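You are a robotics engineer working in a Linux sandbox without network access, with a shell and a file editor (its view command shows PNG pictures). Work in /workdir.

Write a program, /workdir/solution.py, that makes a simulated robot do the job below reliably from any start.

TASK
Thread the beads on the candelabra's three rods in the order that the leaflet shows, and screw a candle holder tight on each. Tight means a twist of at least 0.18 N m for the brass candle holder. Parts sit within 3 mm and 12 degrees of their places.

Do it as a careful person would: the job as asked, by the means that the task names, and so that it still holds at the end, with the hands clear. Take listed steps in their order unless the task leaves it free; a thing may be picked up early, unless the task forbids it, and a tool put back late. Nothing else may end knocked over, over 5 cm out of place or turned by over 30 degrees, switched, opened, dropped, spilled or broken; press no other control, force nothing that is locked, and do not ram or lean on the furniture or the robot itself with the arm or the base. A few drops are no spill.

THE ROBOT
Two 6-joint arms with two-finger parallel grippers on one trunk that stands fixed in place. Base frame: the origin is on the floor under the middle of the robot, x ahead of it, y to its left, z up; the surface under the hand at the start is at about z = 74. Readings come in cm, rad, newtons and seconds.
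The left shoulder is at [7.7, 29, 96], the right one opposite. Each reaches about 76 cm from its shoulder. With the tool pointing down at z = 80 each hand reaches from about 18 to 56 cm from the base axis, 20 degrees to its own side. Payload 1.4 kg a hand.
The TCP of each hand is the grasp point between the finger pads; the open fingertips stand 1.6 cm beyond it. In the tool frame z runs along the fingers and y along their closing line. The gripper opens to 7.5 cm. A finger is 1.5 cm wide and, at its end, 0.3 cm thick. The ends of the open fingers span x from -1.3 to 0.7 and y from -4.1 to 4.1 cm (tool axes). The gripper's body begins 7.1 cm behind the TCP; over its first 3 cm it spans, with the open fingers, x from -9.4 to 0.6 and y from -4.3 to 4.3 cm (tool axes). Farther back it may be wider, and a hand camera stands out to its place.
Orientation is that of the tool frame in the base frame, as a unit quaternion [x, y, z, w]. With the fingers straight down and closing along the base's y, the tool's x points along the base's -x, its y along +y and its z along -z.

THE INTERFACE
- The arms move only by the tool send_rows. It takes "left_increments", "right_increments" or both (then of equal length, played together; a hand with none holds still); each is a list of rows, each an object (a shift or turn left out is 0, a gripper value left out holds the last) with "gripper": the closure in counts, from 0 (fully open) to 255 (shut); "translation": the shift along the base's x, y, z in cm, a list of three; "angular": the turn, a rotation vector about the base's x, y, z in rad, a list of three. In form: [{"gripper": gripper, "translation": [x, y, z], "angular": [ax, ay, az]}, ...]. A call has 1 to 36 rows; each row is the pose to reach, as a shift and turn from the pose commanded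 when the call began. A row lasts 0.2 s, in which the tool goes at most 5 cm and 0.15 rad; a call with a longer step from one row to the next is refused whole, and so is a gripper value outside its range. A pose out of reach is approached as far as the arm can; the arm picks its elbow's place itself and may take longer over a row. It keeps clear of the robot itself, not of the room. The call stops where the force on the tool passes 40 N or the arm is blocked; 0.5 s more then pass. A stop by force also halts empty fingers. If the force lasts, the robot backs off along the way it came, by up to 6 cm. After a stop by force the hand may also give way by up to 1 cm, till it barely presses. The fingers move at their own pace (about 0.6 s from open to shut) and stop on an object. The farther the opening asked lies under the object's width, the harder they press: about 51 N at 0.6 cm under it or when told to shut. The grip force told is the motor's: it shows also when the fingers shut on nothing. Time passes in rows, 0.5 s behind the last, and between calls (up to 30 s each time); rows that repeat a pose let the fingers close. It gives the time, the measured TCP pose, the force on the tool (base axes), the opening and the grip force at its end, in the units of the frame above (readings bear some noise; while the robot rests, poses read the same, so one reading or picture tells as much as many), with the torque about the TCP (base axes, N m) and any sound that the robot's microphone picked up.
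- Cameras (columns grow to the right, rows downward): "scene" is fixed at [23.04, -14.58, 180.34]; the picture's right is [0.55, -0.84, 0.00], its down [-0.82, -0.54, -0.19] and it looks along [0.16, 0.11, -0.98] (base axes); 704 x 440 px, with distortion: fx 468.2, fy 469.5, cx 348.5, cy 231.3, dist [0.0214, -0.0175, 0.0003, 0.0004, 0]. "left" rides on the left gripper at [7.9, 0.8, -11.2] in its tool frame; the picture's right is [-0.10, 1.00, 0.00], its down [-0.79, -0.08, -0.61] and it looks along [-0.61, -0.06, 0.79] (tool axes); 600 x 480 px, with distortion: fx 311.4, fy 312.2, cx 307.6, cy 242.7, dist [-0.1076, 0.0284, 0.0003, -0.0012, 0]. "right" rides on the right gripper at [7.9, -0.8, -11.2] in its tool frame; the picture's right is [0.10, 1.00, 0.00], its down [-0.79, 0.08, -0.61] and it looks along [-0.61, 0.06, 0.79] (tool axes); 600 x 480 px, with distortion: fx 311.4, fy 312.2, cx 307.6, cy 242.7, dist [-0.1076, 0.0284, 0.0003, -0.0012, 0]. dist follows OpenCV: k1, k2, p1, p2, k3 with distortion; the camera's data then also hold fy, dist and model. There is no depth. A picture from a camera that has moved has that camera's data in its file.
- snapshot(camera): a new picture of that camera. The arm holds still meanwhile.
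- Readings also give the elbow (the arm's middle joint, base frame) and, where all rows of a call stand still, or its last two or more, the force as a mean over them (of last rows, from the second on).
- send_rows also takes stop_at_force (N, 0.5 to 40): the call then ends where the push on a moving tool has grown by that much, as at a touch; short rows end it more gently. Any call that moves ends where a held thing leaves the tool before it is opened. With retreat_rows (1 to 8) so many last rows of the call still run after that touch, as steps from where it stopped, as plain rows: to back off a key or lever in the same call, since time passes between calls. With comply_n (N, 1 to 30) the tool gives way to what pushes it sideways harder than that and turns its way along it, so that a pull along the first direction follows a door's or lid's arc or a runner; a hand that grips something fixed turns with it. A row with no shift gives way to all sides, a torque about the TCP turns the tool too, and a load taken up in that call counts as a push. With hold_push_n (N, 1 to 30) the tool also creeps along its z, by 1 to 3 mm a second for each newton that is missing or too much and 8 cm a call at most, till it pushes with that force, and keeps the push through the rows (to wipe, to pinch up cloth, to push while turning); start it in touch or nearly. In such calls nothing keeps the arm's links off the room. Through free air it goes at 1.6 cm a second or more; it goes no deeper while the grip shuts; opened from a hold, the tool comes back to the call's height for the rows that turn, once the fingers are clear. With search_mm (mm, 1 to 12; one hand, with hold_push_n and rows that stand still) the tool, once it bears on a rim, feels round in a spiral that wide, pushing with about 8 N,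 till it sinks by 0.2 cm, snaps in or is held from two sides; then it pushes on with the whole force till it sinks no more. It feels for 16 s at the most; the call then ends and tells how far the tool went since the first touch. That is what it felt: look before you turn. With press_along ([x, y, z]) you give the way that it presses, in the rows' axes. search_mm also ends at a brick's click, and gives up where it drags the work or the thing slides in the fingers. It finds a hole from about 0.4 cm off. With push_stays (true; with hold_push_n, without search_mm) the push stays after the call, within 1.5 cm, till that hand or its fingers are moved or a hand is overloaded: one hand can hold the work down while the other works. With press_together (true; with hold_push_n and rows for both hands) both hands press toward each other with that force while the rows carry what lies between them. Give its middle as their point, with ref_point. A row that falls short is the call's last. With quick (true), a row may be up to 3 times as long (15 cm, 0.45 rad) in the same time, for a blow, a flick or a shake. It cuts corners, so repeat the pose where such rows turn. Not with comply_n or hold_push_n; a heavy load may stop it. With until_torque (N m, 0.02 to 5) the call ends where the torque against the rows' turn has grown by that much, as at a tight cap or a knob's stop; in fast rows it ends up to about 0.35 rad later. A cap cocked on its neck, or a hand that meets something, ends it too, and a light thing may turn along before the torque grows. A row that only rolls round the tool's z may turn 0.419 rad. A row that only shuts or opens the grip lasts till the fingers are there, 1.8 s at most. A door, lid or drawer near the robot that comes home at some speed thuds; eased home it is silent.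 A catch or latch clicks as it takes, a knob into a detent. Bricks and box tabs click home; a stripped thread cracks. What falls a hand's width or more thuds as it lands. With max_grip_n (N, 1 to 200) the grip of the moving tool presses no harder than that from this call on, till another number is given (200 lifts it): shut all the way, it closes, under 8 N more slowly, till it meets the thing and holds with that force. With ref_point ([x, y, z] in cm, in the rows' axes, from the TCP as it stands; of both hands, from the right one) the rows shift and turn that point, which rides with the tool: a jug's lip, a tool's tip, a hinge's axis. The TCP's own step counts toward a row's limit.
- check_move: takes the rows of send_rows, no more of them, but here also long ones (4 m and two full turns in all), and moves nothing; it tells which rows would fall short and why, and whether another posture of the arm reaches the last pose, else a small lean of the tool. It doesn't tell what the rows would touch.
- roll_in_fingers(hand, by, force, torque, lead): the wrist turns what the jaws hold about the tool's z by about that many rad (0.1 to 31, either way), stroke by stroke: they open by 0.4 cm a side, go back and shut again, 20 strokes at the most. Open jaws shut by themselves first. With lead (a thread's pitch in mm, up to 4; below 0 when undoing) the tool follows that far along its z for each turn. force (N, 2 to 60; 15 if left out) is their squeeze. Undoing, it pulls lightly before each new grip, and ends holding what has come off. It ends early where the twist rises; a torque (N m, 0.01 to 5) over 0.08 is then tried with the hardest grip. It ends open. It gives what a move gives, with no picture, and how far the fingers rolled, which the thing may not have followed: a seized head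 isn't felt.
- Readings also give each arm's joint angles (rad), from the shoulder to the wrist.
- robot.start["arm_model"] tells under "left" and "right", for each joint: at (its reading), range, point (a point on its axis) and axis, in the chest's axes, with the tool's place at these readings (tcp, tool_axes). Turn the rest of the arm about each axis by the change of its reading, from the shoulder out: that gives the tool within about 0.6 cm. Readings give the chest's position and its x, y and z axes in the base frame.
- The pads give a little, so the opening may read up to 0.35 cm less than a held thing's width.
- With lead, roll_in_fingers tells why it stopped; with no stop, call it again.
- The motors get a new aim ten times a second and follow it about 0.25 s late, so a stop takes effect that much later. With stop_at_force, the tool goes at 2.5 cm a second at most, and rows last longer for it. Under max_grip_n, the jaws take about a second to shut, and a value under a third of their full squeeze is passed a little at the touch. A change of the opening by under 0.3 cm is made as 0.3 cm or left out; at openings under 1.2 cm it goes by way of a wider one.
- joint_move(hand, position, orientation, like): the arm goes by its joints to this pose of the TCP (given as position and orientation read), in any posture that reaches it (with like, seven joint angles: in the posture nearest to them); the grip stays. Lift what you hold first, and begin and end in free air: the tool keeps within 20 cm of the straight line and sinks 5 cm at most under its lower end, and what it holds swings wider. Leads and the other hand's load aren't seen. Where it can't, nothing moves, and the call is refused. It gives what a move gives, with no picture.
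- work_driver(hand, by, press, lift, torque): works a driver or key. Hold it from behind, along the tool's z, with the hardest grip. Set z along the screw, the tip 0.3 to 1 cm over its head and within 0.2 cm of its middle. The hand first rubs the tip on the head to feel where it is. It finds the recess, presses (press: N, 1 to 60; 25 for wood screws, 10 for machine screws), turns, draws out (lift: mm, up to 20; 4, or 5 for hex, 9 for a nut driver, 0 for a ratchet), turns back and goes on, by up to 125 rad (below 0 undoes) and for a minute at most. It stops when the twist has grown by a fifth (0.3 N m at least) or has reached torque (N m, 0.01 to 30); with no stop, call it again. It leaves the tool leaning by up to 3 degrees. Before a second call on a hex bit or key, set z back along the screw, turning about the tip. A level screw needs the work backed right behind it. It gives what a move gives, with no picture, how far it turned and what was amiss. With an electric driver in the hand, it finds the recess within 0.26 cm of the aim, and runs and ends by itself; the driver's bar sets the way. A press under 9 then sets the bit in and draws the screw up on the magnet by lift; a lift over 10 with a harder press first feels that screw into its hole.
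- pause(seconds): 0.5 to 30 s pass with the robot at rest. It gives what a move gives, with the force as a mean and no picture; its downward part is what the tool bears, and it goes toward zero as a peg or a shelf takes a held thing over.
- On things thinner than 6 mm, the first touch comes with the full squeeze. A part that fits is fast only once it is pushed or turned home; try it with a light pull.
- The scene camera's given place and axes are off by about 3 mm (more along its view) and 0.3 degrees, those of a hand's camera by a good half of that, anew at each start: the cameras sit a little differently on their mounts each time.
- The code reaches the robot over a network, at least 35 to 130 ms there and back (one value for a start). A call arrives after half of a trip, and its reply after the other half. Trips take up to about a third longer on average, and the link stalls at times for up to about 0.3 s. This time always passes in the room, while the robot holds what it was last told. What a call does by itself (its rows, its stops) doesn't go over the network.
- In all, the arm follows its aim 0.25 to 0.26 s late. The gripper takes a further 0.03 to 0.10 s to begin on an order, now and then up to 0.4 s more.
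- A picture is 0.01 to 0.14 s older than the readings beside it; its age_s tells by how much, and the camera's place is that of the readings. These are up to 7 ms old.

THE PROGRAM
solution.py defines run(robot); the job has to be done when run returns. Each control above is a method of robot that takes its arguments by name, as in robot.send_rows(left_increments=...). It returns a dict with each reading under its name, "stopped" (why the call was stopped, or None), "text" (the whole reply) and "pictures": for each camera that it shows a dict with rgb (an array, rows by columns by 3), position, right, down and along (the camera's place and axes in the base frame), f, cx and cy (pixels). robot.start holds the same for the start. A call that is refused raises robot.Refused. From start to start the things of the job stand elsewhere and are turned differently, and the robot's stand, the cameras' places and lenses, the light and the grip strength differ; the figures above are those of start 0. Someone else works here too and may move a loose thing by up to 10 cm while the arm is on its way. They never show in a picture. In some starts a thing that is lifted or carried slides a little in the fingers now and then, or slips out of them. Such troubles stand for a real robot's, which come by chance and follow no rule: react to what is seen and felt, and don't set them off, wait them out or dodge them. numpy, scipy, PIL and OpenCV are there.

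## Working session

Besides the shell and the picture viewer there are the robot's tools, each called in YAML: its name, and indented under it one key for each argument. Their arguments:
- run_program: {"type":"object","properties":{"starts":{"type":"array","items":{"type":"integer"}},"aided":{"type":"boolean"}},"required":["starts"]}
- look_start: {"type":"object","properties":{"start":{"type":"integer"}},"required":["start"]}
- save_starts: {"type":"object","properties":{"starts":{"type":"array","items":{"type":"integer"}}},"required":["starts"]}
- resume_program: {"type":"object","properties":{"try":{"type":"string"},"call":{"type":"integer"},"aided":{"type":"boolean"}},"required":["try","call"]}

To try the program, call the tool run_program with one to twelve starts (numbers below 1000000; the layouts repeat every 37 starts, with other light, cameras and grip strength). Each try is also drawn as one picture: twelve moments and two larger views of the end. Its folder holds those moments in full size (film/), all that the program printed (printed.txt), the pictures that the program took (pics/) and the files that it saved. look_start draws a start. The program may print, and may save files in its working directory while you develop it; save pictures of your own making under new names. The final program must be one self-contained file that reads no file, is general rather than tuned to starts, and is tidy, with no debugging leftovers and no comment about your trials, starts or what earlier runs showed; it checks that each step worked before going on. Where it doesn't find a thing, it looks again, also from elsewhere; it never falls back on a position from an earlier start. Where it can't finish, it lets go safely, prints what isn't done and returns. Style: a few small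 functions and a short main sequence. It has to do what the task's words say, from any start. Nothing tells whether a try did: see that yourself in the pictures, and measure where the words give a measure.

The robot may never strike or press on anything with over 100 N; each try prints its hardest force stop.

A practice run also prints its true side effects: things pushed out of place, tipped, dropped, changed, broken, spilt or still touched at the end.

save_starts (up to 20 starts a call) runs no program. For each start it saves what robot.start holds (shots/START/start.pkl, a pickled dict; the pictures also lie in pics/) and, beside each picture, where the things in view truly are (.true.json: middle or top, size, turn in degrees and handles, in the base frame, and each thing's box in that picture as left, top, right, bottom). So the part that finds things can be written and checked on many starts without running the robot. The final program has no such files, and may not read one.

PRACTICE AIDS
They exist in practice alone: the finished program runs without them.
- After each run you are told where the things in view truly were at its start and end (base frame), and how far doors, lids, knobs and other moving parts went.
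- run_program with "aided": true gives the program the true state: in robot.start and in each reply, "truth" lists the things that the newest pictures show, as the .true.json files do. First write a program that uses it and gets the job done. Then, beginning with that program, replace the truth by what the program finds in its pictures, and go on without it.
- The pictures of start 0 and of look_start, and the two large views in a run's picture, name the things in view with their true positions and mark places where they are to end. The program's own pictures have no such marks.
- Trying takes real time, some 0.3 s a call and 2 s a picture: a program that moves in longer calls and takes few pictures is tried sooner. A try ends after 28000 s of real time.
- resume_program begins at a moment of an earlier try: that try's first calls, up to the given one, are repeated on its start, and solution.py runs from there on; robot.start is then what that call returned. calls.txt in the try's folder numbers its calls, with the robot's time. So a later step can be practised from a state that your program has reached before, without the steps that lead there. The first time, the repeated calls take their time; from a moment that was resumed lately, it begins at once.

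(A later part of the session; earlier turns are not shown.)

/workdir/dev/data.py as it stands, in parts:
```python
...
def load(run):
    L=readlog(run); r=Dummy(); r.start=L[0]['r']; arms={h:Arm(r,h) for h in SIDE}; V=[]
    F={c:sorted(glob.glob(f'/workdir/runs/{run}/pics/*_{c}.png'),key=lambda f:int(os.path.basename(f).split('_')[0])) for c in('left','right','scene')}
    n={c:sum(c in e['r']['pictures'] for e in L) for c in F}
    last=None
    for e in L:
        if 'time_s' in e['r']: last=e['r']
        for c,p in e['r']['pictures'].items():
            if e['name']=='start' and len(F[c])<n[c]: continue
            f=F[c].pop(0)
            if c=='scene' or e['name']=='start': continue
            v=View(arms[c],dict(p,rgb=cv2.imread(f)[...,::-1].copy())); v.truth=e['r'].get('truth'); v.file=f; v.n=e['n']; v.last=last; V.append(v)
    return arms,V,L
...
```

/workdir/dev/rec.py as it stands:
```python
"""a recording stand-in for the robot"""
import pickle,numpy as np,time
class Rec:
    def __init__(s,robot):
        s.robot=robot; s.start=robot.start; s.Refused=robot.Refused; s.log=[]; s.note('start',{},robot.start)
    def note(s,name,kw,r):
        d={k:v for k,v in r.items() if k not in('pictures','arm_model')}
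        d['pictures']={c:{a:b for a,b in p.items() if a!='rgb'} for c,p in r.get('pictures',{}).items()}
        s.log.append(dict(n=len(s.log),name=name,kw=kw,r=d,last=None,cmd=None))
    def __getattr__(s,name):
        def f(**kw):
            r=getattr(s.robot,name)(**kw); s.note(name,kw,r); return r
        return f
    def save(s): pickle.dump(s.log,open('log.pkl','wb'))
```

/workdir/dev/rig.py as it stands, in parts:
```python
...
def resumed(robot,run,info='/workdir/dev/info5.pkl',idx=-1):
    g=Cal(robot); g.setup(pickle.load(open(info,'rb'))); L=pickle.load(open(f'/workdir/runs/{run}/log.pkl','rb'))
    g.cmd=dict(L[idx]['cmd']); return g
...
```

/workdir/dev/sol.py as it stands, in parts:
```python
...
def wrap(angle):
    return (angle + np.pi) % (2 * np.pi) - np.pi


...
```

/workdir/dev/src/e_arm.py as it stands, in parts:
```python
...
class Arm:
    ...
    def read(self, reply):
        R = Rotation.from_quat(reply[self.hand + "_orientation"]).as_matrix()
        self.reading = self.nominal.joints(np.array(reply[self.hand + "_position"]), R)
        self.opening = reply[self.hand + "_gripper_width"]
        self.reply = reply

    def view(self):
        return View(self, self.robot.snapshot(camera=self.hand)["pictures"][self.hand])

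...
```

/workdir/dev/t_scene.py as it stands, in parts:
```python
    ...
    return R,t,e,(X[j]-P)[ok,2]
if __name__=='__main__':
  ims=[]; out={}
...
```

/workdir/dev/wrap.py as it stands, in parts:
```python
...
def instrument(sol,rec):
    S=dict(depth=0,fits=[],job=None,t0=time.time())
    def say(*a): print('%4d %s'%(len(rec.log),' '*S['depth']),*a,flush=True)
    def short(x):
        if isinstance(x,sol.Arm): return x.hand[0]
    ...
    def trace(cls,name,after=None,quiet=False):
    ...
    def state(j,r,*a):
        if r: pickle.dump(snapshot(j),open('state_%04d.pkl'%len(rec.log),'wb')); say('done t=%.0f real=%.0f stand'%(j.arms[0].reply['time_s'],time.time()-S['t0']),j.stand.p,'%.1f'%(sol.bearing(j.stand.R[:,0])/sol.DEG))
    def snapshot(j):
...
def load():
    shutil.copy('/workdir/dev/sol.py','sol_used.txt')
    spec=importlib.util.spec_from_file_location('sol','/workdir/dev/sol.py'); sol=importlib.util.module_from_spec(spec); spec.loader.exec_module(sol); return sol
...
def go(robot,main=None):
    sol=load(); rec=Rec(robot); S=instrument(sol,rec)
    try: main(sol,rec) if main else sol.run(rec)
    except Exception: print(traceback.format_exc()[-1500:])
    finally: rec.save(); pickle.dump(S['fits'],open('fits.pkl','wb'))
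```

View /workdir/runs/018_start0/film.png

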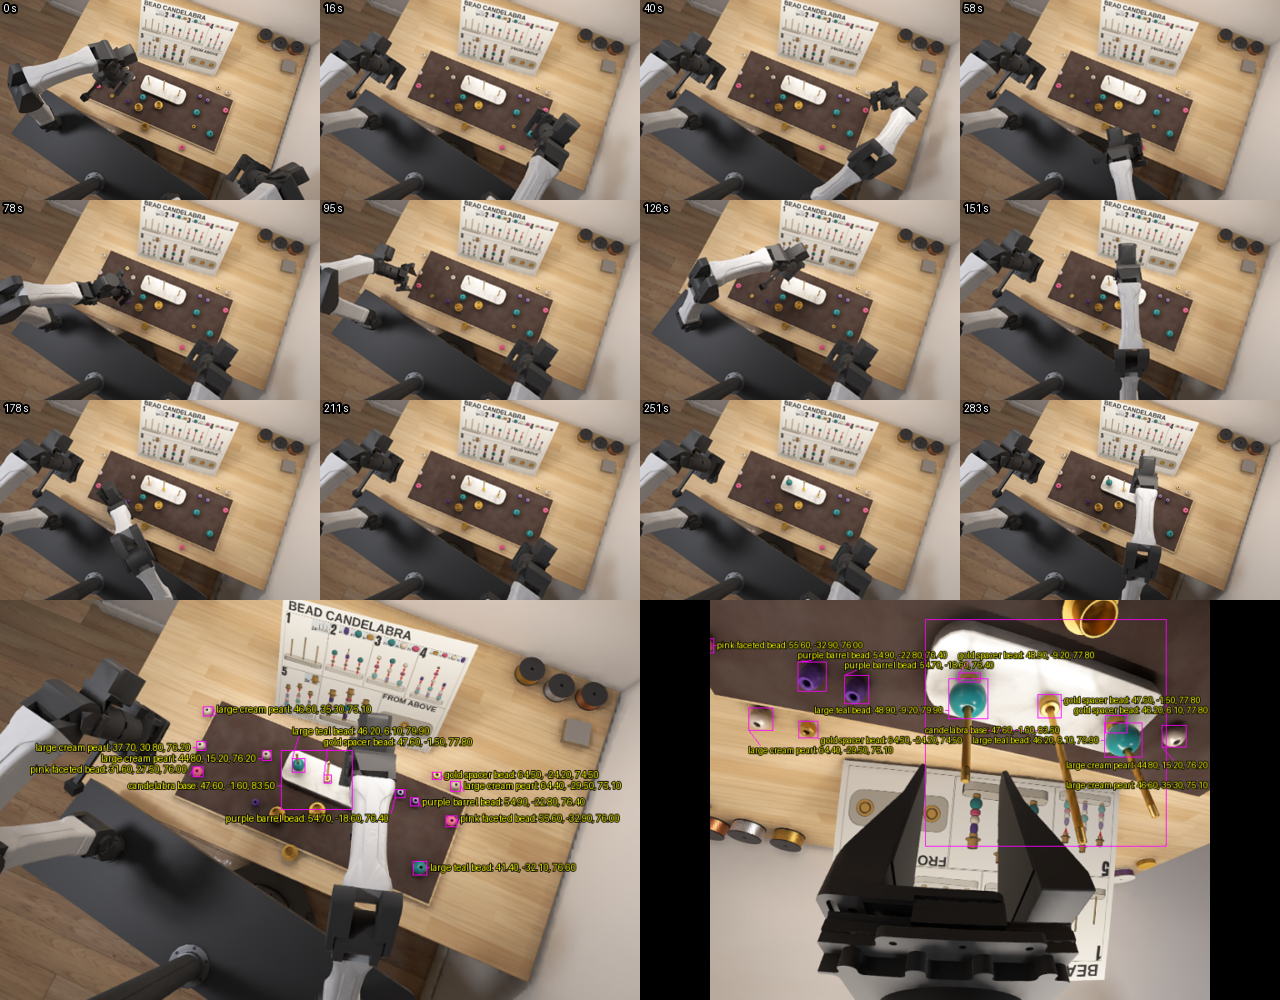

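```bash
cd /workdir && cat > solution.py <<'E'
import sys; sys.path.insert(0,'/workdir/dev')
import wrap
def run(robot): wrap.go(robot)
E
python3 - <<'E'
f='/workdir/dev/wrap.py'; s=open(f).read()
s=s.replace("""    def say(*a): print('%4d %s'%(len(rec.log),' '*S['depth']),*a,flush=True)
""","""    out=open('trace.txt','w')
    def say(*a):
        print('%4d %s'%(len(rec.log),' '*S['depth']),*a,flush=True,file=out)
        if a[0] in('!! TROUBLE','HEARD'): print(len(rec.log),*a)
""").replace("j.arms[0].reply['time_s']","max(a.reply['time_s'] for a in j.arms)")
s=s.replace("    finally: rec.save();","    finally: print('stacks',[len(x) for x in S['job'].stand.stacks],'real %.0f'%(time.time()-S['t0']),'cpu %.0f'%time.process_time()); rec.save();")
open(f,'w').write(s)
E
```

```text
(no output)
```

run_program:
  starts: [0,1,5,8]
  aided: true

```text
start 0: the program ran to its end; ended at 895 s after 780 calls; force stops 0; side effects: none; picture: runs/019_start0/film.png
truly, at the start (base frame, cm): candelabra base middle [47.6, -1.6, 83.5], turned -80.0 degrees; gold spacer bead middle [47.3, 20.6, 75.6], turned 93.0 degrees; large teal bead middle [46.8, -21.4, 76.6], turned -117.0 degrees; pink faceted bead middle [55.6, -32.9, 76.0], turned -118.0 degrees; large cream pearl middle [46.6, 35.3, 75.1], turned -170.0 degrees; purple barrel bead middle [54.7, -18.6, 76.4], turned -24.0 degrees; gold spacer bead middle [31.0, 18.8, 75.6], turned 26.0 degrees; purple barrel bead middle [54.9, -22.8, 76.4], turned 43.0 degrees; large cream pearl middle [37.7, 30.8, 76.2], turned -159.0 degrees; large teal bead middle [41.4, -32.1, 76.6], turned 43.0 degrees; large cream pearl middle [44.8, 15.2, 76.2], turned -174.0 degrees; pink faceted bead middle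 [28.6, -24.3, 74.9], turned -23.0 degrees; gold spacer bead middle [64.5, -24.2, 74.5], turned 23.0 degrees; gold spacer bead middle [40.2, -23.8, 75.6], turned -162.0 degrees; large teal bead middle [38.8, 5.2, 76.6], turned -68.0 degrees; pink faceted bead middle [31.6, 27.5, 76.0], turned -73.0 degrees
truly, at the end (base frame, cm): candelabra base middle [45.9, -0.4, 83.5], turned -75.0 degrees; gold spacer bead middle [43.9, 7.1, 77.8], turned 45.0 degrees; large teal bead middle [48.0, -8.0, 79.9], turned -103.0 degrees; pink faceted bead middle [44.0, 7.1, 82.3], turned -14.0 degrees; large cream pearl middle [45.9, -0.4, 87.1], turned 88.0 degrees; purple barrel bead middle [44.0, 7.1, 86.6], turned -58.0 degrees; gold spacer bead middle [47.9, -8.0, 77.8], turned -14.0 degrees; purple barrel bead middle [47.9, -8.1, 86.6], turned 76.0 degrees; large cream pearl middle [45.9, -0.4, 82.0], turned 121.0 degrees; large teal bead middle [45.9, -0.4, 84.6], turned 84.0 degrees; large cream pearl middle [44.0, 7.1, 84.2], turned -149.0 degrees; pink faceted bead middle [47.9, -8.0, 82.3], turned 73.0 degrees; gold spacer bead middle [45.9, -0.5, 90.5], turned 55.0 degrees; gold spacer bead middle [45.8, -0.5, 77.8], turned -133.0 degrees; large teal bead middle [44.0, 7.1, 79.9], turned -102.0 degrees; pink faceted bead middle [45.9, -0.4, 89.0], turned -48.0 degrees
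387 !! TROUBLE a pearl has slipped
629 !! TROUBLE a pose is out of the left arm's reach
753 !! TROUBLE the fingers missed the candle holder
757 !! TROUBLE a candle holder is not where it was seen
759 !! TROUBLE a candle holder is not where it was seen
761 !! TROUBLE a candle holder is not where it was seen
763 !! TROUBLE a candle holder is not where it was seen
766 !! TROUBLE a candle holder is not where it was seen
769 !! TROUBLE a candle holder is not where it was seen
771 !! TROUBLE a candle holder is not where it was seen
773 !! TROUBLE a candle holder is not where it was seen
776 !! TROUBLE a candle holder is not where it was seen
779 !! TROUBLE a candle holder is not where it was seen
781 !! TROUBLE a candle holder is not where it was seen
Traceback (most recent call last):
  File "/workdir/dev/wrap.py", line 84, in go
    try: main(sol,rec) if main else sol.run(rec)
                                    ~~~~~~~^^^^^
  File "/workdir/dev/sol.py", line 1409, in run
    persist(job, lambda: job.tighten(rod) or True)
    ~~~~~~~^^^^^^^^^^^^^^^^^^^^^^^^^^^^^^^^^^^^^^^
  File "/workdir/dev/sol.py", line 1398, in persist
    raise trouble or Trouble("a step did not come to its end")
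  File "/workdir/dev/sol.py", line 1394, in persist
    if step():
       ~~~~^^
  File "/workdir/dev/sol.py", line 1409, in <lambda>
    persist(job, lambda: job.tighten(rod) or True)
                         ~~~~~~~~~~~^^^^^
  File "/workdir/dev/wrap.py", line 28, in g
    try: r=f(self,*a,**k)
           ~^^^^^^^^^^^^^
  File "/workdir/dev/sol.py", line 1329, in tighten
    p, snug = self.reach_for(arm, holder, R, CUP, rod), False
              ~~~~~~~~~~~~~~^^^^^^^^^^^^^^^^^^^^^^^^^^
  File "/workdir/dev/sol.py", line 1176, in reach_for
    raise Trouble(f"a {part.kind.name} is not where it was seen")
sol.Trouble: a candle holder is not where it was seen

stacks [6, 7, 5] real 932 cpu 106

start 1: the program ran to its end; ended at 829 s after 694 calls; force stops 0; side effects: none; picture: runs/019_start1/film.png
truly, at the start (base frame, cm): candelabra base middle [40.6, 19.3, 83.5], turned -75.0 degrees; gold spacer bead middle [42.3, 42.4, 75.6], turned 50.0 degrees; large teal bead middle [50.2, 3.0, 76.6], turned 116.0 degrees; pink faceted bead middle [46.6, -2.0, 76.0], turned -163.0 degrees; large cream pearl middle [28.2, 44.5, 76.1], turned -140.0 degrees; purple barrel bead middle [28.9, -5.2, 76.4], turned -90.0 degrees; gold spacer bead middle [22.2, 18.9, 75.6], turned 43.0 degrees; purple barrel bead middle [32.4, -11.0, 76.4], turned -51.0 degrees; large cream pearl middle [28.4, 55.5, 75.2], turned 140.0 degrees; large teal bead middle [33.8, -4.8, 76.6], turned -159.0 degrees; large cream pearl middle [28.7, 39.9, 76.1], turned -108.0 degrees; pink faceted bead middle [50.6, -7.9, 76.0], turned 173.0 degrees; gold spacer bead middle [35.7, -14.6, 75.6], turned 3.0 degrees; gold spacer bead middle [39.2, -11.8, 75.6], turned -5.0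 degrees; large teal bead middle [29.5, 34.5, 76.6], turned -50.0 degrees; pink faceted bead middle [34.0, 47.4, 76.0], turned -79.0 degrees
truly, at the end (base frame, cm): candelabra base middle [38.6, 20.4, 83.5], turned -70.0 degrees; large teal bead middle [35.9, 27.8, 79.9], turned 105.0 degrees; pink faceted bead middle [36.0, 27.8, 82.3], turned -119.0 degrees; large cream pearl middle [36.0, 27.7, 84.2], turned 165.0 degrees; purple barrel bead middle [38.6, 20.5, 79.7], turned -38.0 degrees; gold spacer bead middle [38.7, 20.4, 90.5], turned 23.0 degrees; purple barrel bead middle [36.0, 27.8, 86.6], turned 18.0 degrees; large cream pearl middle [38.6, 20.5, 87.1], turned -68.0 degrees; large teal bead middle [41.3, 13.1, 79.9], turned -177.0 degrees; large cream pearl middle [41.4, 13.1, 84.2], turned 165.0 degrees; pink faceted bead middle [38.6, 20.4, 89.0], turned -151.0 degrees; gold spacer bead middle [41.3, 13.1, 77.8], turned 46.0 degrees; gold spacer bead middle [38.6, 20.4, 77.8], turned 91.0 degrees; large teal bead middle [38.6, 20.5, 84.6], turned -14.0 degrees; pink faceted bead middle [41.4, 13.1, 82.3], turned -140.0 degrees; large cream pearl middle [38.6, 20.5, 82.0], turned 136.0 degrees
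328 !! TROUBLE a pearl has slipped
359 !! TROUBLE a pearl has slipped
671 !! TROUBLE the fingers missed the candle holder
675 !! TROUBLE a candle holder is not where it was seen
677 !! TROUBLE a candle holder is not where it was seen
679 !! TROUBLE a candle holder is not where it was seen
681 !! TROUBLE a candle holder is not where it was seen
683 !! TROUBLE a candle holder is not where it was seen
685 !! TROUBLE a candle holder is not where it was seen
687 !! TROUBLE a candle holder is not where it was seen
689 !! TROUBLE a candle holder is not where it was seen
691 !! TROUBLE a candle holder is not where it was seen
693 !! TROUBLE a candle holder is not where it was seen
695 !! TROUBLE a candle holder is not where it was seen
Traceback (most recent call last):
  File "/workdir/dev/wrap.py", line 84, in go
    try: main(sol,rec) if main else sol.run(rec)
                                    ~~~~~~~^^^^^
  File "/workdir/dev/sol.py", line 1409, in run
    persist(job, lambda: job.tighten(rod) or True)
    ~~~~~~~^^^^^^^^^^^^^^^^^^^^^^^^^^^^^^^^^^^^^^^
  File "/workdir/dev/sol.py", line 1398, in persist
    raise trouble or Trouble("a step did not come to its end")
  File "/workdir/dev/sol.py", line 1394, in persist
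    if step():
       ~~~~^^
  File "/workdir/dev/sol.py", line 1409, in <lambda>
    persist(job, lambda: job.tighten(rod) or True)
                         ~~~~~~~~~~~^^^^^
  File "/workdir/dev/wrap.py", line 28, in g
    try: r=f(self,*a,**k)
           ~^^^^^^^^^^^^^
  File "/workdir/dev/sol.py", line 1329, in tighten
    p, snug = self.reach_for(arm, holder, R, CUP, rod), False
              ~~~~~~~~~~~~~~^^^^^^^^^^^^^^^^^^^^^^^^^^
  File "/workdir/dev/sol.py", line 1176, in reach_for
    raise Trouble(f"a {part.kind.name} is not where it was seen")
sol.Trouble: a candle holder is not where it was seen

stacks [6, 7, 5] real 954 cpu 116

start 5: the program ran to its end; ended at 1265 s after 964 calls; force stops 0; side effects: none; picture: runs/019_start5/film.png
truly, at the start (base frame, cm): candelabra base middle [46.1, -0.5, 83.5], turned -93.0 degrees; gold spacer bead middle [53.0, -6.1, 75.6], turned 51.0 degrees; large teal bead middle [52.1, -21.3, 76.6], turned -92.0 degrees; pink faceted bead middle [28.4, -27.6, 76.0], turned 40.0 degrees; large cream pearl middle [45.5, 35.8, 75.1], turned 52.0 degrees; purple barrel bead middle [33.6, -28.0, 76.4], turned -158.0 degrees; gold spacer bead middle [29.1, 22.4, 75.6], turned -21.0 degrees; purple barrel bead middle [35.6, -17.5, 76.4], turned 40.0 degrees; large cream pearl middle [29.9, 27.8, 76.2], turned 5.0 degrees; large teal bead middle [44.0, -20.1, 76.6], turned 47.0 degrees; large cream pearl middle [52.3, 22.7, 76.1], turned -93.0 degrees; pink faceted bead middle [29.9, -18.7, 76.0], turned 37.0 degrees; gold spacer bead middle [56.9, -26.9, 74.5], turned 95.0 degrees; gold spacer bead middle [56.3, -31.9, 74.5], turned -39.0 degrees; large teal bead middle [40.6, 16.3, 76.6],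 turned 21.0 degrees; pink faceted bead middle [54.2, 33.1, 76.0], turned 10.0 degrees
truly, at the end (base frame, cm): candelabra base middle [44.8, -0.2, 83.5], turned -103.0 degrees; gold spacer bead middle [46.6, 7.4, 77.8], turned 87.0 degrees; large teal bead middle [46.5, 7.4, 79.9], turned -43.0 degrees; pink faceted bead middle [44.7, -0.1, 89.0], turned 146.0 degrees; large cream pearl middle [43.0, -7.7, 84.2], turned -77.0 degrees; purple barrel bead middle [43.0, -7.7, 86.6], turned -149.0 degrees; gold spacer bead middle [44.7, -0.2, 90.5], turned 22.0 degrees; purple barrel bead middle [46.6, 7.4, 86.6], turned 80.0 degrees; large cream pearl middle [44.7, -0.1, 87.1], turned 41.0 degrees; large teal bead middle [43.0, -7.7, 79.9], turned 37.0 degrees; large cream pearl middle [46.5, 7.4, 84.2], turned -120.0 degrees; pink faceted bead middle [43.0, -7.7, 82.3], turned 5.0 degrees; gold spacer bead middle [43.0, -7.8, 77.8], turned 138.0 degrees; gold spacer bead middle [44.8, -0.2, 77.8], turned -43.0 degrees; large teal bead middle [44.7, -0.1, 84.6], turned -33.0 degrees; pink faceted bead middle [46.5, 7.4, 82.3], turned -23.0 degrees
346 !! TROUBLE a pearl has slipped
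686 !! TROUBLE the fingers missed the candle holder
689 !! TROUBLE a candle holder is not where it was seen
691 !! TROUBLE a candle holder is not where it was seen
693 !! TROUBLE a candle holder is not where it was seen
851 !! TROUBLE the right arm stopped: stopped in row 4 (right hand): the held thing left the tool; the commanded pose is now the measured one
936 !! TROUBLE the fingers missed the candle holder
937 !! TROUBLE the left arm stopped: stopped in row 7 (left hand): the held thing left the tool; the commanded pose is now the measured one
941 !! TROUBLE a candle holder is not where it was seen
944 !! TROUBLE a candle holder is not where it was seen
946 !! TROUBLE a candle holder is not where it was seen
949 !! TROUBLE a candle holder is not where it was seen
952 !! TROUBLE a candle holder is not where it was seen
955 !! TROUBLE a candle holder is not where it was seen
958 !! TROUBLE a candle holder is not where it was seen
960 !! TROUBLE a candle holder is not where it was seen
963 !! TROUBLE a candle holder is not where it was seen
965 !! TROUBLE a candle holder is not where it was seen
Traceback (most recent call last):
  File "/workdir/dev/wrap.py", line 84, in go
    try: main(sol,rec) if main else sol.run(rec)
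                                    ~~~~~~~^^^^^
  File "/workdir/dev/sol.py", line 1409, in run
    persist(job, lambda: job.tighten(rod) or True)
    ~~~~~~~^^^^^^^^^^^^^^^^^^^^^^^^^^^^^^^^^^^^^^^
  File "/workdir/dev/sol.py", line 1398, in persist
    raise trouble or Trouble("a step did not come to its end")
  File "/workdir/dev/sol.py", line 1394, in persist
    if step():
       ~~~~^^
  File "/workdir/dev/sol.py", line 1409, in <lambda>
    persist(job, lambda: job.tighten(rod) or True)
                         ~~~~~~~~~~~^^^^^
  File "/workdir/dev/wrap.py", line 28, in g
    try: r=f(self,*a,**k)
           ~^^^^^^^^^^^^^
  File "/workdir/dev/sol.py", line 1329, in tighten
    p, snug = self.reach_for(arm, holder, R, CUP, rod), False
              ~~~~~~~~~~~~~~^^^^^^^^^^^^^^^^^^^^^^^^^^
  File "/workdir/dev/sol.py", line 1176, in reach_for
    raise Trouble(f"a {part.kind.name} is not where it was seen")
sol.Trouble: a candle holder is not where it was seen

stacks [6, 7, 6] real 2489 cpu 104

start 8: the program ran to its end; ended at 938 s after 820 calls; force stops 2, the hardest at 40 N; side effects: none; picture: runs/019_start8/film.png
truly, at the start (base frame, cm): candelabra base middle [41.7, 1.2, 83.5], turned 9.0 degrees; gold spacer bead middle [45.5, 27.1, 75.6], turned -81.0 degrees; large teal bead middle [28.6, -14.9, 76.6], turned -4.0 degrees; pink faceted bead middle [45.1, -9.3, 76.0], turned 9.0 degrees; large cream pearl middle [35.8, 48.2, 75.1], turned -99.0 degrees; purple barrel bead middle [52.7, -16.4, 76.4], turned 106.0 degrees; gold spacer bead middle [23.6, 26.8, 75.6], turned 15.0 degrees; purple barrel bead middle [33.1, -12.0, 76.4], turned 17.0 degrees; large cream pearl middle [48.2, 36.7, 76.2], turned -121.0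 degrees; large teal bead middle [50.5, -10.1, 76.6], turned -29.0 degrees; large cream pearl middle [25.8, 5.8, 76.2], turned -135.0 degrees; pink faceted bead middle [60.7, -12.5, 74.9], turned 20.0 degrees; gold spacer bead middle [34.4, -19.9, 75.6], turned 1.0 degrees; gold spacer bead middle [56.2, -20.5, 75.6], turned -163.0 degrees; large teal bead middle [36.5, 29.7, 76.6], turned 90.0 degrees; pink faceted bead middle [44.8, 43.7, 76.0], turned 17.0 degrees
truly, at the end (base frame, cm): candelabra base middle [37.1, 9.4, 83.5], turned 53.0 degrees; gold spacer bead middle [32.4, 3.1, 77.8], turned -165.0 degrees; large teal bead middle [32.4, 3.2, 79.9], turned 112.0 degrees; pink faceted bead middle [32.4, 3.2, 82.3], turned 87.0 degrees; large cream pearl middle [37.1, 9.3, 87.1], turned -119.0 degrees; purple barrel bead middle [37.1, 9.4, 79.7], turned 172.0 degrees; gold spacer bead middle [37.1, 9.4, 90.5], turned -14.0 degrees; purple barrel bead middle [41.8, 15.5, 86.6], turned 134.0 degrees; large cream pearl middle [37.1, 9.3, 82.0], turned -134.0 degrees; large teal bead middle [41.8, 15.6, 79.9], turned 29.0 degrees; large cream pearl middle [41.8, 15.6, 84.2], turned 32.0 degrees; pink faceted bead middle [37.1, 9.3, 89.0], turned 112.0 degrees; gold spacer bead middle [37.2, 9.3, 77.8], turned 83.0 degrees; gold spacer bead middle [41.8, 15.6, 77.8], turned -52.0 degrees; large teal bead middle [37.1, 9.3, 84.6], turned 74.0 degrees; pink faceted bead middle [41.8, 15.6, 82.3], turned 13.0 degrees
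70 !! TROUBLE a gold spacer is not where it was seen
235 !! TROUBLE the left arm stopped: stopped in row 1 (left hand): the force on the tool passed its limit at 40 N (the readings are from after the stop); the commanded pose is now the measured one
501 !! TROUBLE the left arm stopped: stopped in row 2 (left hand): the force on the tool passed its limit at 40 N (the readings are from after the stop); the commanded pose is now the measured one
721 !! TROUBLE the fingers missed a candle holder
786 !! TROUBLE the fingers missed the candle holder
795 !! TROUBLE the fingers missed the candle holder
797 !! TROUBLE the left arm stopped: stopped in row 5 (left hand): the held thing left the tool; the commanded pose is now the measured one
800 !! TROUBLE a candle holder is not where it was seen
803 !! TROUBLE a candle holder is not where it was seen
805 !! TROUBLE a candle holder is not where it was seen
808 !! TROUBLE a candle holder is not where it was seen
811 !! TROUBLE a candle holder is not where it was seen
814 !! TROUBLE a candle holder is not where it was seen
816 !! TROUBLE a candle holder is not where it was seen
819 !! TROUBLE a candle holder is not where it was seen
821 !! TROUBLE a candle holder is not where it was seen
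Traceback (most recent call last):
  File "/workdir/dev/wrap.py", line 84, in go
    try: main(sol,rec) if main else sol.run(rec)
                                    ~~~~~~~^^^^^
  File "/workdir/dev/sol.py", line 1409, in run
    persist(job, lambda: job.tighten(rod) or True)
    ~~~~~~~^^^^^^^^^^^^^^^^^^^^^^^^^^^^^^^^^^^^^^^
  File "/workdir/dev/sol.py", line 1398, in persist
    raise trouble or Trouble("a step did not come to its end")
  File "/workdir/dev/sol.py", line 1394, in persist
    if step():
       ~~~~^^
  File "/workdir/dev/sol.py", line 1409, in <lambda>
    persist(job, lambda: job.tighten(rod) or True)
                         ~~~~~~~~~~~^^^^^
  File "/workdir/dev/wrap.py", line 28, in g
    try: r=f(self,*a,**k)
           ~^^^^^^^^^^^^^
  File "/workdir/dev/sol.py", line 1329, in tighten
    p, snug = self.reach_for(arm, holder, R, CUP, rod), False
              ~~~~~~~~~~~~~~^^^^^^^^^^^^^^^^^^^^^^^^^^
  File "/workdir/dev/sol.py", line 1176, in reach_for
    raise Trouble(f"a {part.kind.name} is not where it was seen")
sol.Trouble: a candle holder is not where it was seen

stacks [6, 7, 5] real 987 cpu 105
```

```bash
cd /workdir; awk '$1>=600 && $1<=762' runs/019_start0/trace.txt | cut -c1-210
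```

```text
 609    feel_down 1.03 of 1.00, off [ 0.01 -0.04] F [-0.4, 1.1, -0.2]
 610    fit pear* 0.71 [ 0.16 -0.01  0.79] moved [ 0.01 -0.01 -0.01] turn 0.6
 610    fit stand 0.84 [47.62 -1.8  77.  ] moved [-0.06  0.03  0.07] turn 0.0
 615    fit stand 0.86 [47.62 -1.8  77.02] moved [ 0.   -0.01  0.01] turn 0.0
 615    fit pear 0.81 [47.68 -1.84 86.94] moved [ 0.02 -0.05  0.01] turn 0.2
 615   is_on True
 615  done t=697 real=690 stand [47.62 -1.8  77.02] 9.9
 615  advance pink 1
 615   pick l pink@[31.64 27.19 76.  ]/0 h-82/l22 0
 617    fit pink 0.94 [31.65 27.35 75.97] moved [ 0.01  0.16 -0.03] turn 2.5
 619    fit pink 0.93 [31.59 27.26 75.86] moved [-0.06 -0.08 -0.11] turn 1.4
 623    grip 2.44
 625    fit pink* 0.82 [-0.04 -0.01  1.04] moved [-0.04 -0.01  0.1 ] turn 1.1
 625   thread l 1 h-37/l17
 627    fit pink* 0.84 [-0.12 -0.01  1.14] moved [-0.07 -0.01  0.1 ] turn 0.5
 627    fit stand 0.93 [47.91 -1.86 77.06] moved [ 0.29 -0.06 -0.04] turn 0.2
 629    fit pink* 0.77 [-0.12 -0.01  1.16] moved [-0.   -0.01  0.02] turn 0.2
 629    fit stand 0.49 [48.65 -2.46 77.49] moved [ 0.73 -0.6   0.42] turn 0.3
 629    !! TROUBLE a pose is out of the left arm's reach
 629  recover
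 630  advance pink 1
 630   put_down l .
 632    fit pink* 0.82 [-0.12 -0.02  1.16] moved [-0.   -0.02  0.  ] turn 0.2
 636    feel_down 0.13 of 0.05, off [ 0.16 -0.06] F [-2.0, -0.5, 0.5]
 638    inspect pink@[49.76 18.03 75.87]/0
 646    stock [0, 0, 0, 1, 1, 3] stand [48.65 -2.46 77.49] 9.1
 646  advance pink 1
 646   pick l pink@[49.7  17.94 76.  ]/0 h-14/l27 0
 648    fit pink 0.93 [49.36 17.96 75.88] moved [-0.34  0.02 -0.12] turn 2.8
 650    fit pink 0.91 [49.48 18.09 75.81] moved [ 0.12  0.13 -0.07] turn 1.7
 653    grip 2.45
 655    fit pink* 0.82 [-0.11 -0.    1.05] moved [-0.02 -0.    0.15] turn 0.3
 655   thread l 1 h-59/l23
 657    fit pink* 0.79 [-0.11 -0.02  1.08] moved [-0.01 -0.02  0.03] turn 0.4
 657    fit stand 0.92 [47.69 -1.81 77.03] moved [-0.95  0.65 -0.07] turn 0.5
 659    fit pink* 0.79 [-0.12 -0.01  1.1 ] moved [-0.01 -0.01  0.02] turn 0.2
 659    fit stand 0.88 [47.71 -2.08 77.13] moved [ 0.02 -0.27  0.1 ] turn 0.2
 662    fit pink* 0.79 [-0.13 -0.01  1.1 ] moved [-0.   -0.01  0.  ] turn 0.1
 662    fit stand 0.87 [47.74 -2.04 77.11] moved [ 0.02  0.05 -0.01] turn 0.1
 667    feel_down 1.38 of 1.00, off [-0.04  0.07] F [3.5, -2.3, 0.5]
 668    fit pink* 0.77 [-0.11 -0.01  1.08] moved [ 0.01 -0.01 -0.02] turn 0.2
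 668    fit stand 0.89 [47.7  -1.92 77.1 ] moved [-0.04  0.12 -0.02] turn 0.2
 673    fit stand 0.89 [47.74 -2.02 77.18] moved [ 0.05 -0.1   0.08] turn 0.1
 673    fit pink 0.89 [47.74 -1.9  89.17] moved [-0.07  0.11  0.11] turn 1.8
 673   is_on True
 673  done t=765 real=768 stand [47.74 -2.02 77.18] 9.8
 673  advance gold 1
 673   pick r gold@[ 64.49 -24.3   74.55]/0 h7/l32 0
 676    fit gold 0.98 [ 64.46 -24.09  74.5 ] moved [-0.02  0.21 -0.05] turn 0.5
 678    fit gold 1.00 [ 64.53 -24.2   74.39] moved [ 0.06 -0.1  -0.11] turn 0.3
 683    grip 1.76
 685    fit gold* 0.82 [0.05 0.01 1.35] moved [-0.11  0.01  0.05] turn 0.9
 685   thread r 1 h37/l32
 687    fit gold* 0.80 [0.03 0.01 1.38] moved [-0.02  0.01  0.03] turn 0.3
 687    fit stand 0.87 [47.55 -1.56 76.88] moved [-0.19  0.45 -0.22] turn 0.3
 689    fit gold* 0.84 [-0.    0.    1.42] moved [-0.03  0.    0.04] turn 0.4
 689    fit stand 0.89 [47.68 -1.48 76.95] moved [0.13 0.08 0.07] turn 0.2
 695    fit gold* 0.82 [0.03 0.01 1.39] moved [ 0.03  0.01 -0.03] turn 0.2
 695    fit stand 0.88 [47.68 -1.62 77.  ] moved [ 0.01 -0.14  0.05] turn 0.1
 703    feel_down 1.13 of 1.00, off [-0.03 -0.01] F [0.0, 1.6, 0.8]
 704    fit gold* 0.84 [0.03 0.01 1.39] moved [-0.    0.01 -0.  ] turn 0.2
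 704    fit stand 0.86 [47.7  -1.63 76.97] moved [ 0.01 -0.01 -0.03] turn 0.1
 709    fit stand 0.88 [47.6  -1.66 76.93] moved [-0.1  -0.03 -0.04] turn 0.1
 709    fit gold 0.98 [47.54 -1.61 90.27] moved [-0.06  0.02  0.01] turn 0.7
 709   is_on True
 709  done t=800 real=803 stand [47.6  -1.66 76.93] 10.1
 709  advance cand 0
 709   pick l cand@[39.71 -3.79 77.1 ]/0 h7/l32 0.90
 712    fit cand 0.79 [39.97 -3.87 76.92] moved [ 0.26 -0.08 -0.18] turn 1.1
 714    fit cand 0.79 [40.06 -3.78 76.89] moved [ 0.1   0.09 -0.04] turn 0.9
 719    grip 2.51
 721    fit cand* 0.77 [ 0.77 -0.    1.31] moved [ 0.27 -0.    0.15] turn 0.5
 721   start_holder l 0 h14/l34 1.57
 723    fit cand* 0.78 [ 0.82 -0.    1.21] moved [ 0.05 -0.   -0.1 ] turn 1.0
 723    fit stand 0.86 [47.81 -1.71 77.03] moved [ 0.21 -0.06 -0.07] turn 0.1
 725    fit cand* 0.87 [ 0.8  -0.    1.23] moved [-0.01 -0.    0.03] turn 0.8
 725    fit stand 0.76 [47.88 -1.71 77.04] moved [0.07 0.   0.01] turn 0.1
 728    fit cand* 0.88 [ 0.81 -0.    1.23] moved [ 0. -0. -0.] turn 0.9
 728    fit stand 0.72 [47.77 -1.67 77.02] moved [-0.11  0.04 -0.03] turn 0.1
 740    feel_down 0.64 of 0.45, off [0.15 0.05] F [-6.7, 4.3, 0.3]
 741    fit cand* 0.86 [ 0.82 -0.01  1.23] moved [ 0.01 -0.01 -0.  ] turn 0.6
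 741    fit stand 0.75 [47.69 -1.75 76.93] moved [-0.08 -0.07 -0.08] turn 0.1
 747    fit stand 0.94 [47.54 -1.89 77.1 ] moved [-0.15 -0.14  0.16] turn 0.2
 747    fit cand 0.97 [46.28  5.8  90.02] moved [ 0.02 -0.02 -0.01] turn 0.9
 747   is_on True
 747  done t=840 real=880 stand [47.54 -1.89 77.1 ] 9.9
 747  tighten 0
 749   fit cand 0.87 [46.47  5.88 89.78] moved [ 0.21  0.06 -0.26] turn 2.2
 751   fit cand 0.89 [46.56  6.08 89.84] moved [0.08 0.2  0.06] turn 0.6
 753   grip 3.84
 753   !! TROUBLE the fingers missed the candle holder
 753  recover
 755  tighten 0
 757   fit cand 0.30 [46.37  5.79 90.44] moved [ 0.11 -0.03  0.4 ] turn 0.9
 757   !! TROUBLE a candle holder is not where it was seen
 757  recover
 757  tighten 0
 759   fit cand 0.24 [46.09  6.04 90.52] moved [-0.17  0.22  0.48] turn 3.2
 759   !! TROUBLE a candle holder is not where it was seen
 759  recover
 759  tighten 0
 761   fit cand 0.23 [46.68  6.1  90.3 ] moved [0.42 0.28 0.27] turn 1.7
 761   !! TROUBLE a candle holder is not where it was seen
 761  recover
 761  tighten 0
```

View /workdir/runs/019_start0/film.png

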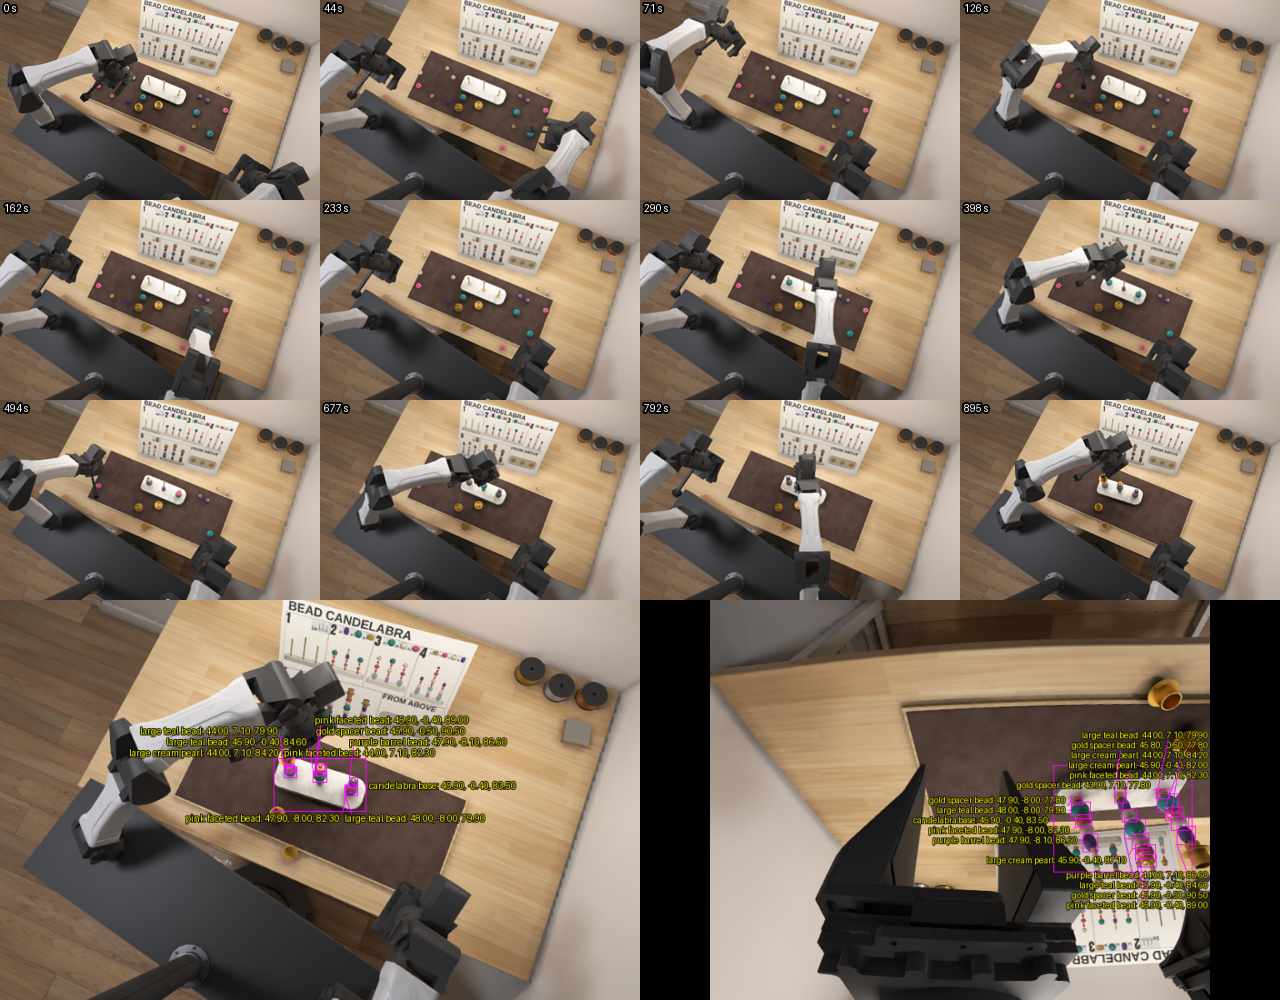

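```bash
cd /workdir && cat > dev/tr.sh <<'E'
#!/bin/bash
awk -v a=$2 -v b=$3 '$1>=a && $1<=b' /workdir/runs/$1/trace.txt | cut -c1-${4:-170}
E
chmod +x dev/tr.sh; cat > dev/show.py <<'E'
"""show.py run n1 n2 ... : pictures of those calls with the fitted outlines"""
import sys,pickle,glob,os,cv2,numpy as np
def files(run):
    L=pickle.load(open(f'/workdir/runs/{run}/log.pkl','rb')); out={}
    F={c:sorted(glob.glob(f'/workdir/runs/{run}/pics/*_{c}.png'),key=lambda f:int(os.path.basename(f).split('_')[0])) for c in('left','right')}
    for c in F:
        es=[e for e in L if c in e['r']['pictures']]
        if len(F[c])<len(es): es=es[1:]
        for e,f in zip(es,F[c]): out[e['n']]=f
    return L,out
def draw(run,n,cache={},crop=None,scale=1):
    if run not in cache: cache[run]=files(run)[1],pickle.load(open(f'/workdir/runs/{run}/fits.pkl','rb'))
    F,fits=cache[run]; n=max(k for k in F if k<n); im=cv2.imread(F[n]); x0,y0,w,h=crop or (0,0,600,400)
    im=cv2.resize(im[y0:y0+h,x0:x0+w],None,fx=scale,fy=scale,interpolation=cv2.INTER_CUBIC); t='%s %d'%(run.split('_')[1],n+1)
    for f in fits:
        if f['n']==n:
            t+=' %s %.2f'%(f['name'],f['r'])
            for u,g in zip(f['u'],f['good']): cv2.circle(im,tuple((((u-(x0,y0)+.5)*scale-.5)*16).round().astype(int).tolist()),6,(0,255,0) if g else (0,0,255),-1,cv2.LINE_AA,4)
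    cv2.putText(im,t,(3,14),0,.5,(255,255,0),1); return im
if __name__=='__main__':
    ims=[]; crop=None; scale=1; cols=2
    for a in sys.argv[1:]:
        if a=='z': crop,scale,cols=(225,130,160,130),2.5,4
        elif 'start' in a: run=a
        else: ims.append(draw(run,int(a),crop=crop,scale=scale))
    while len(ims)%cols: ims.append(ims[0]*0)
    cv2.imwrite('/workdir/pics/a.png',np.vstack([np.hstack(ims[i:i+cols]) for i in range(0,len(ims),cols)]))
E
dev/tr.sh 019_start0 372 392; echo; dev/tr.sh 019_start1 318 362; echo; dev/tr.sh 019_start5 336 348; echo; dev/tr.sh 019_start8 66 84; echo; dev/tr.sh 019_start8 218 240; echo;  dev/tr.sh 019_start8 485 505; python3 dev/show.py 019_start0 387 629 019_start1 328 359 019_start5 346 019_start8 70
```

```text
 372    fit stand 0.83 [47.62 -1.48 76.99] moved [-0.06  0.09  0.02] turn 0.1
 372    fit pink 0.89 [48.93 -9.2  82.25] moved [-0.02 -0.05  0.23] turn 1.9
 372   is_on True
 372  done t=449 real=420 stand [47.62 -1.48 76.99] 9.9
 372  advance pear 0
 372   pick l pear@[44.69 15.03 76.17]/0 h-67/l32 0
 375    fit pear 0.82 [44.76 14.84 75.98] moved [ 0.07 -0.19 -0.19] turn 0.2
 377    fit pear 0.66 [44.7  14.88 75.95] moved [-0.06  0.04 -0.03] turn 0.1
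 383    grip 2.24
 385    fit pear* 0.41 [-0.09 -0.01  0.93] moved [ 0.   -0.01  0.04] turn 0.1
 385   thread l 0 h-29/l32
 387    fit pear* 0.32 [-0.06  0.05  1.36] moved [0.03 0.05 0.42] turn 0.4
 387    !! TROUBLE a pearl has slipped
 387  recover
 387  advance pear 0
 387   thread l 0 h-52/l32
 389    fit pear* 0.64 [-0.17 -0.02  1.07] moved [-0.11 -0.02 -0.28] turn 0.2
 389    fit stand 0.87 [47.66 -1.75 76.99] moved [ 0.04 -0.27 -0.11] turn 0.4
 391    fit pear* 0.75 [-0.19 -0.02  1.07] moved [-0.02 -0.02  0.  ] turn 0.5
 391    fit stand 0.87 [47.55 -1.95 76.99] moved [-0.11 -0.21  0.01] turn 0.2

 318    fit stand 0.85 [40.61 19.27 76.98] moved [ 0.01  0.01 -0.01] turn 0.0
 318    fit pink 0.93 [42.55 11.79 82.21] moved [-0.07  0.06  0.23] turn 1.6
 318   is_on True
 318  done t=385 real=390 stand [40.61 19.27 76.98] 15.0
 318  advance pear 0
 318   pick l pear@[28.14 44.48 76.17]/0 h90/l12 0
 320    fit pear 0.95 [28.16 44.61 76.  ] moved [ 0.03  0.13 -0.17] turn 0.2
 322    fit pear 0.87 [28.16 44.61 75.99] moved [-0.  0. -0.] turn 0.4
 324    grip 2.22
 326    fit pear* 0.68 [-0.18 -0.    0.7 ] moved [-0.07 -0.    0.  ] turn 0.3
 326   thread l 0 h0/l12
 328    fit pear* 0.26 [ 0.25 -0.06  0.82] moved [ 0.43 -0.06  0.12] turn 0.1
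 328    !! TROUBLE a pearl has slipped
 328  recover
 328  advance pear 0
 328   thread l 0 h22/l12
 330    fit pear* 0.48 [-0.07  0.    0.6 ] moved [-0.32  0.   -0.22] turn 0.2
 330    fit stand 0.86 [40.65 19.27 76.98] moved [ 0.04 -0.   -0.12] turn 0.1
 332    fit pear* 0.59 [-0.17 -0.    0.69] moved [-0.1  -0.    0.09] turn 0.2
 332    fit stand 0.82 [40.75 19.34 77.02] moved [0.1  0.07 0.04] turn 0.1
 337    fit pear* 0.59 [-0.16 -0.    0.69] moved [ 0.01 -0.   -0.  ] turn 0.1
 337    fit stand 0.84 [40.68 19.36 77.01] moved [-0.07  0.02 -0.01] turn 0.1
 344    feel_down 1.11 of 1.00, off [-0.02 -0.03] F [0.1, 0.0, 0.8]
 345    fit pear* 0.57 [-0.18 -0.    0.71] moved [-0.03 -0.    0.02] turn 0.2
 345    fit stand 0.82 [40.63 19.27 77.01] moved [-0.05 -0.09 -0.  ] turn 0.1
 350    fit stand 0.81 [40.59 19.19 77.04] moved [-0.04 -0.08  0.03] turn 0.1
 350    fit pear 0.93 [38.52 26.75 84.13] moved [-0.04  0.02  0.13] turn 0.0
 350   is_on True
 350  done t=421 real=428 stand [40.59 19.19 77.04] 15.0
 350  advance pear 1
 350   pick r pear@[55.99 -4.31 76.17]/0 h29/l42 0
 353    fit pear 0.80 [55.86 -4.18 76.15] moved [-0.13  0.13 -0.02] turn 0.1
 355    fit pear 0.60 [55.92 -4.12 76.13] moved [ 0.06  0.06 -0.01] turn 0.2
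 357    grip 2.25
 359    fit pear* 0.35 [ 0.11 -0.    1.09] moved [ 0.17 -0.    0.17] turn 0.9
 359    !! TROUBLE a pearl has slipped
 359  recover
 360  advance pear 1
 360   thread r 1 h52/l43
 362    fit pear* 0.73 [-0.05  0.02  0.97] moved [-0.16  0.02 -0.12] turn 0.9
 362    fit stand 0.91 [40.57 19.36 77.11] moved [-0.02  0.17  0.01] turn 0.3

 336    fit stand 0.86 [46.26 -0.45 77.05] moved [ 0.02 -0.01  0.01] turn 0.1
 336    fit pink 0.89 [45.82 -8.31 82.2 ] moved [-0.05 -0.06  0.15] turn 1.4
 336   is_on True
 336  done t=411 real=391 stand [46.26 -0.45 77.05] -2.9
 336  advance pear 0
 336   pick l pear@[52.41 22.68 76.17]/0 h-14/l27 0
 339    fit pear 0.77 [52.37 22.57 76.01] moved [-0.04 -0.11 -0.16] turn 0.1
 341    fit pear 0.55 [52.33 22.57 76.07] moved [-0.04 -0.01  0.06] turn 0.1
 344    grip 2.24
 346    fit pear* 0.35 [-0.28  0.02  0.84] moved [-0.27  0.02 -0.05] turn 0.0
 346    !! TROUBLE a pearl has slipped
 346  recover
 346  advance pear 0
 346   thread l 0 h-29/l27
 348    fit pear* 0.39 [ 0.02 -0.02  1.03] moved [ 0.31 -0.02  0.19] turn 0.1
 348    fit stand 0.90 [46.12 -0.55 77.23] moved [-0.14 -0.09  0.13] turn 0.3

  68  stock [3, 4, 3, 3, 4, 3] stand [42.   1.5 77.1] -81.0
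  68  done t=100 real=99 stand [42.   1.5 77.1] -81.0
  68  advance gold 0
  68   pick l gold@[45.48 27.05 75.65]/0 h-7/l17 0
  70    fit gold 0.05 [45.49 26.95 75.68] moved [ 0.02 -0.1   0.03] turn 0.0
  70    !! TROUBLE a gold spacer is not where it was seen
  70  recover
  71   inspect gold@[45.49 26.95 75.68]/0
  79   stock [3, 4, 3, 3, 4, 3] stand [42.   1.5 77.1] -81.0
  79  advance gold 0
  79   pick r gold@[ 56.13 -20.49  75.65]/0 h-45/l27 0
  82    fit gold 0.89 [ 56.12 -20.36  75.68] moved [-0.01  0.13  0.03] turn 0.7
  84    fit gold 0.89 [ 56.1  -20.54  75.73] moved [-0.02 -0.17  0.05] turn 0.3

 218    fit teal* 0.90 [-0.17  0.04  0.37] moved [-0.04  0.04  0.04] turn 0.3
 218    fit stand 0.88 [41.8   1.29 77.05] moved [-0.03 -0.01 -0.02] turn 0.0
 223    fit stand 0.89 [41.73  1.37 77.03] moved [-0.06  0.09 -0.02] turn 0.0
 223    fit teal 0.95 [49.55  2.68 79.52] moved [ 0.1   0.1  -0.08] turn 0.1
 223   is_on True
 223  done t=279 real=266 stand [41.73  1.37 77.03] -81.1
 223  advance teal 2
 223   pick l teal@[36.51 29.68 76.6 ]/0 h0/l17 0
 226    fit teal 0.91 [36.67 29.66 76.39] moved [ 0.16 -0.02 -0.21] turn 0.3
 228    fit teal 0.74 [36.77 29.75 76.13] moved [ 0.11  0.08 -0.26] turn 0.5
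 235     !! TROUBLE the left arm stopped: stopped in row 1 (left hand): the force on the tool passed its limit at 40 N (the readings are from after the stop); the command
 235  recover
 237   inspect teal@[36.77 29.75 76.13]/0

 489    fit stand 0.88 [41.87  1.24 77.01] moved [ 0.09 -0.11 -0.1 ] turn 0.2
 489    fit pear 0.89 [34.15  0.01 84.11] moved [-0.04 -0.08  0.1 ] turn 0.1
 489   is_on True
 489  done t=572 real=568 stand [41.87  1.24 77.01] -81.3
 489  advance teal 1
 489   pick l teal@[36.83 29.74 76.6 ]/0 h0/l22 0
 492    fit teal 0.87 [37.07 29.68 76.34] moved [ 0.25 -0.05 -0.26] turn 0.1
 494    fit teal 0.71 [37.14 29.65 76.19] moved [ 0.07 -0.04 -0.15] turn 0.3
 501     !! TROUBLE the left arm stopped: stopped in row 2 (left hand): the force on the tool passed its limit at 40 N (the readings are from after the stop); the command
 501  recover
 504   inspect teal@[37.14 29.65 76.19]/0
```

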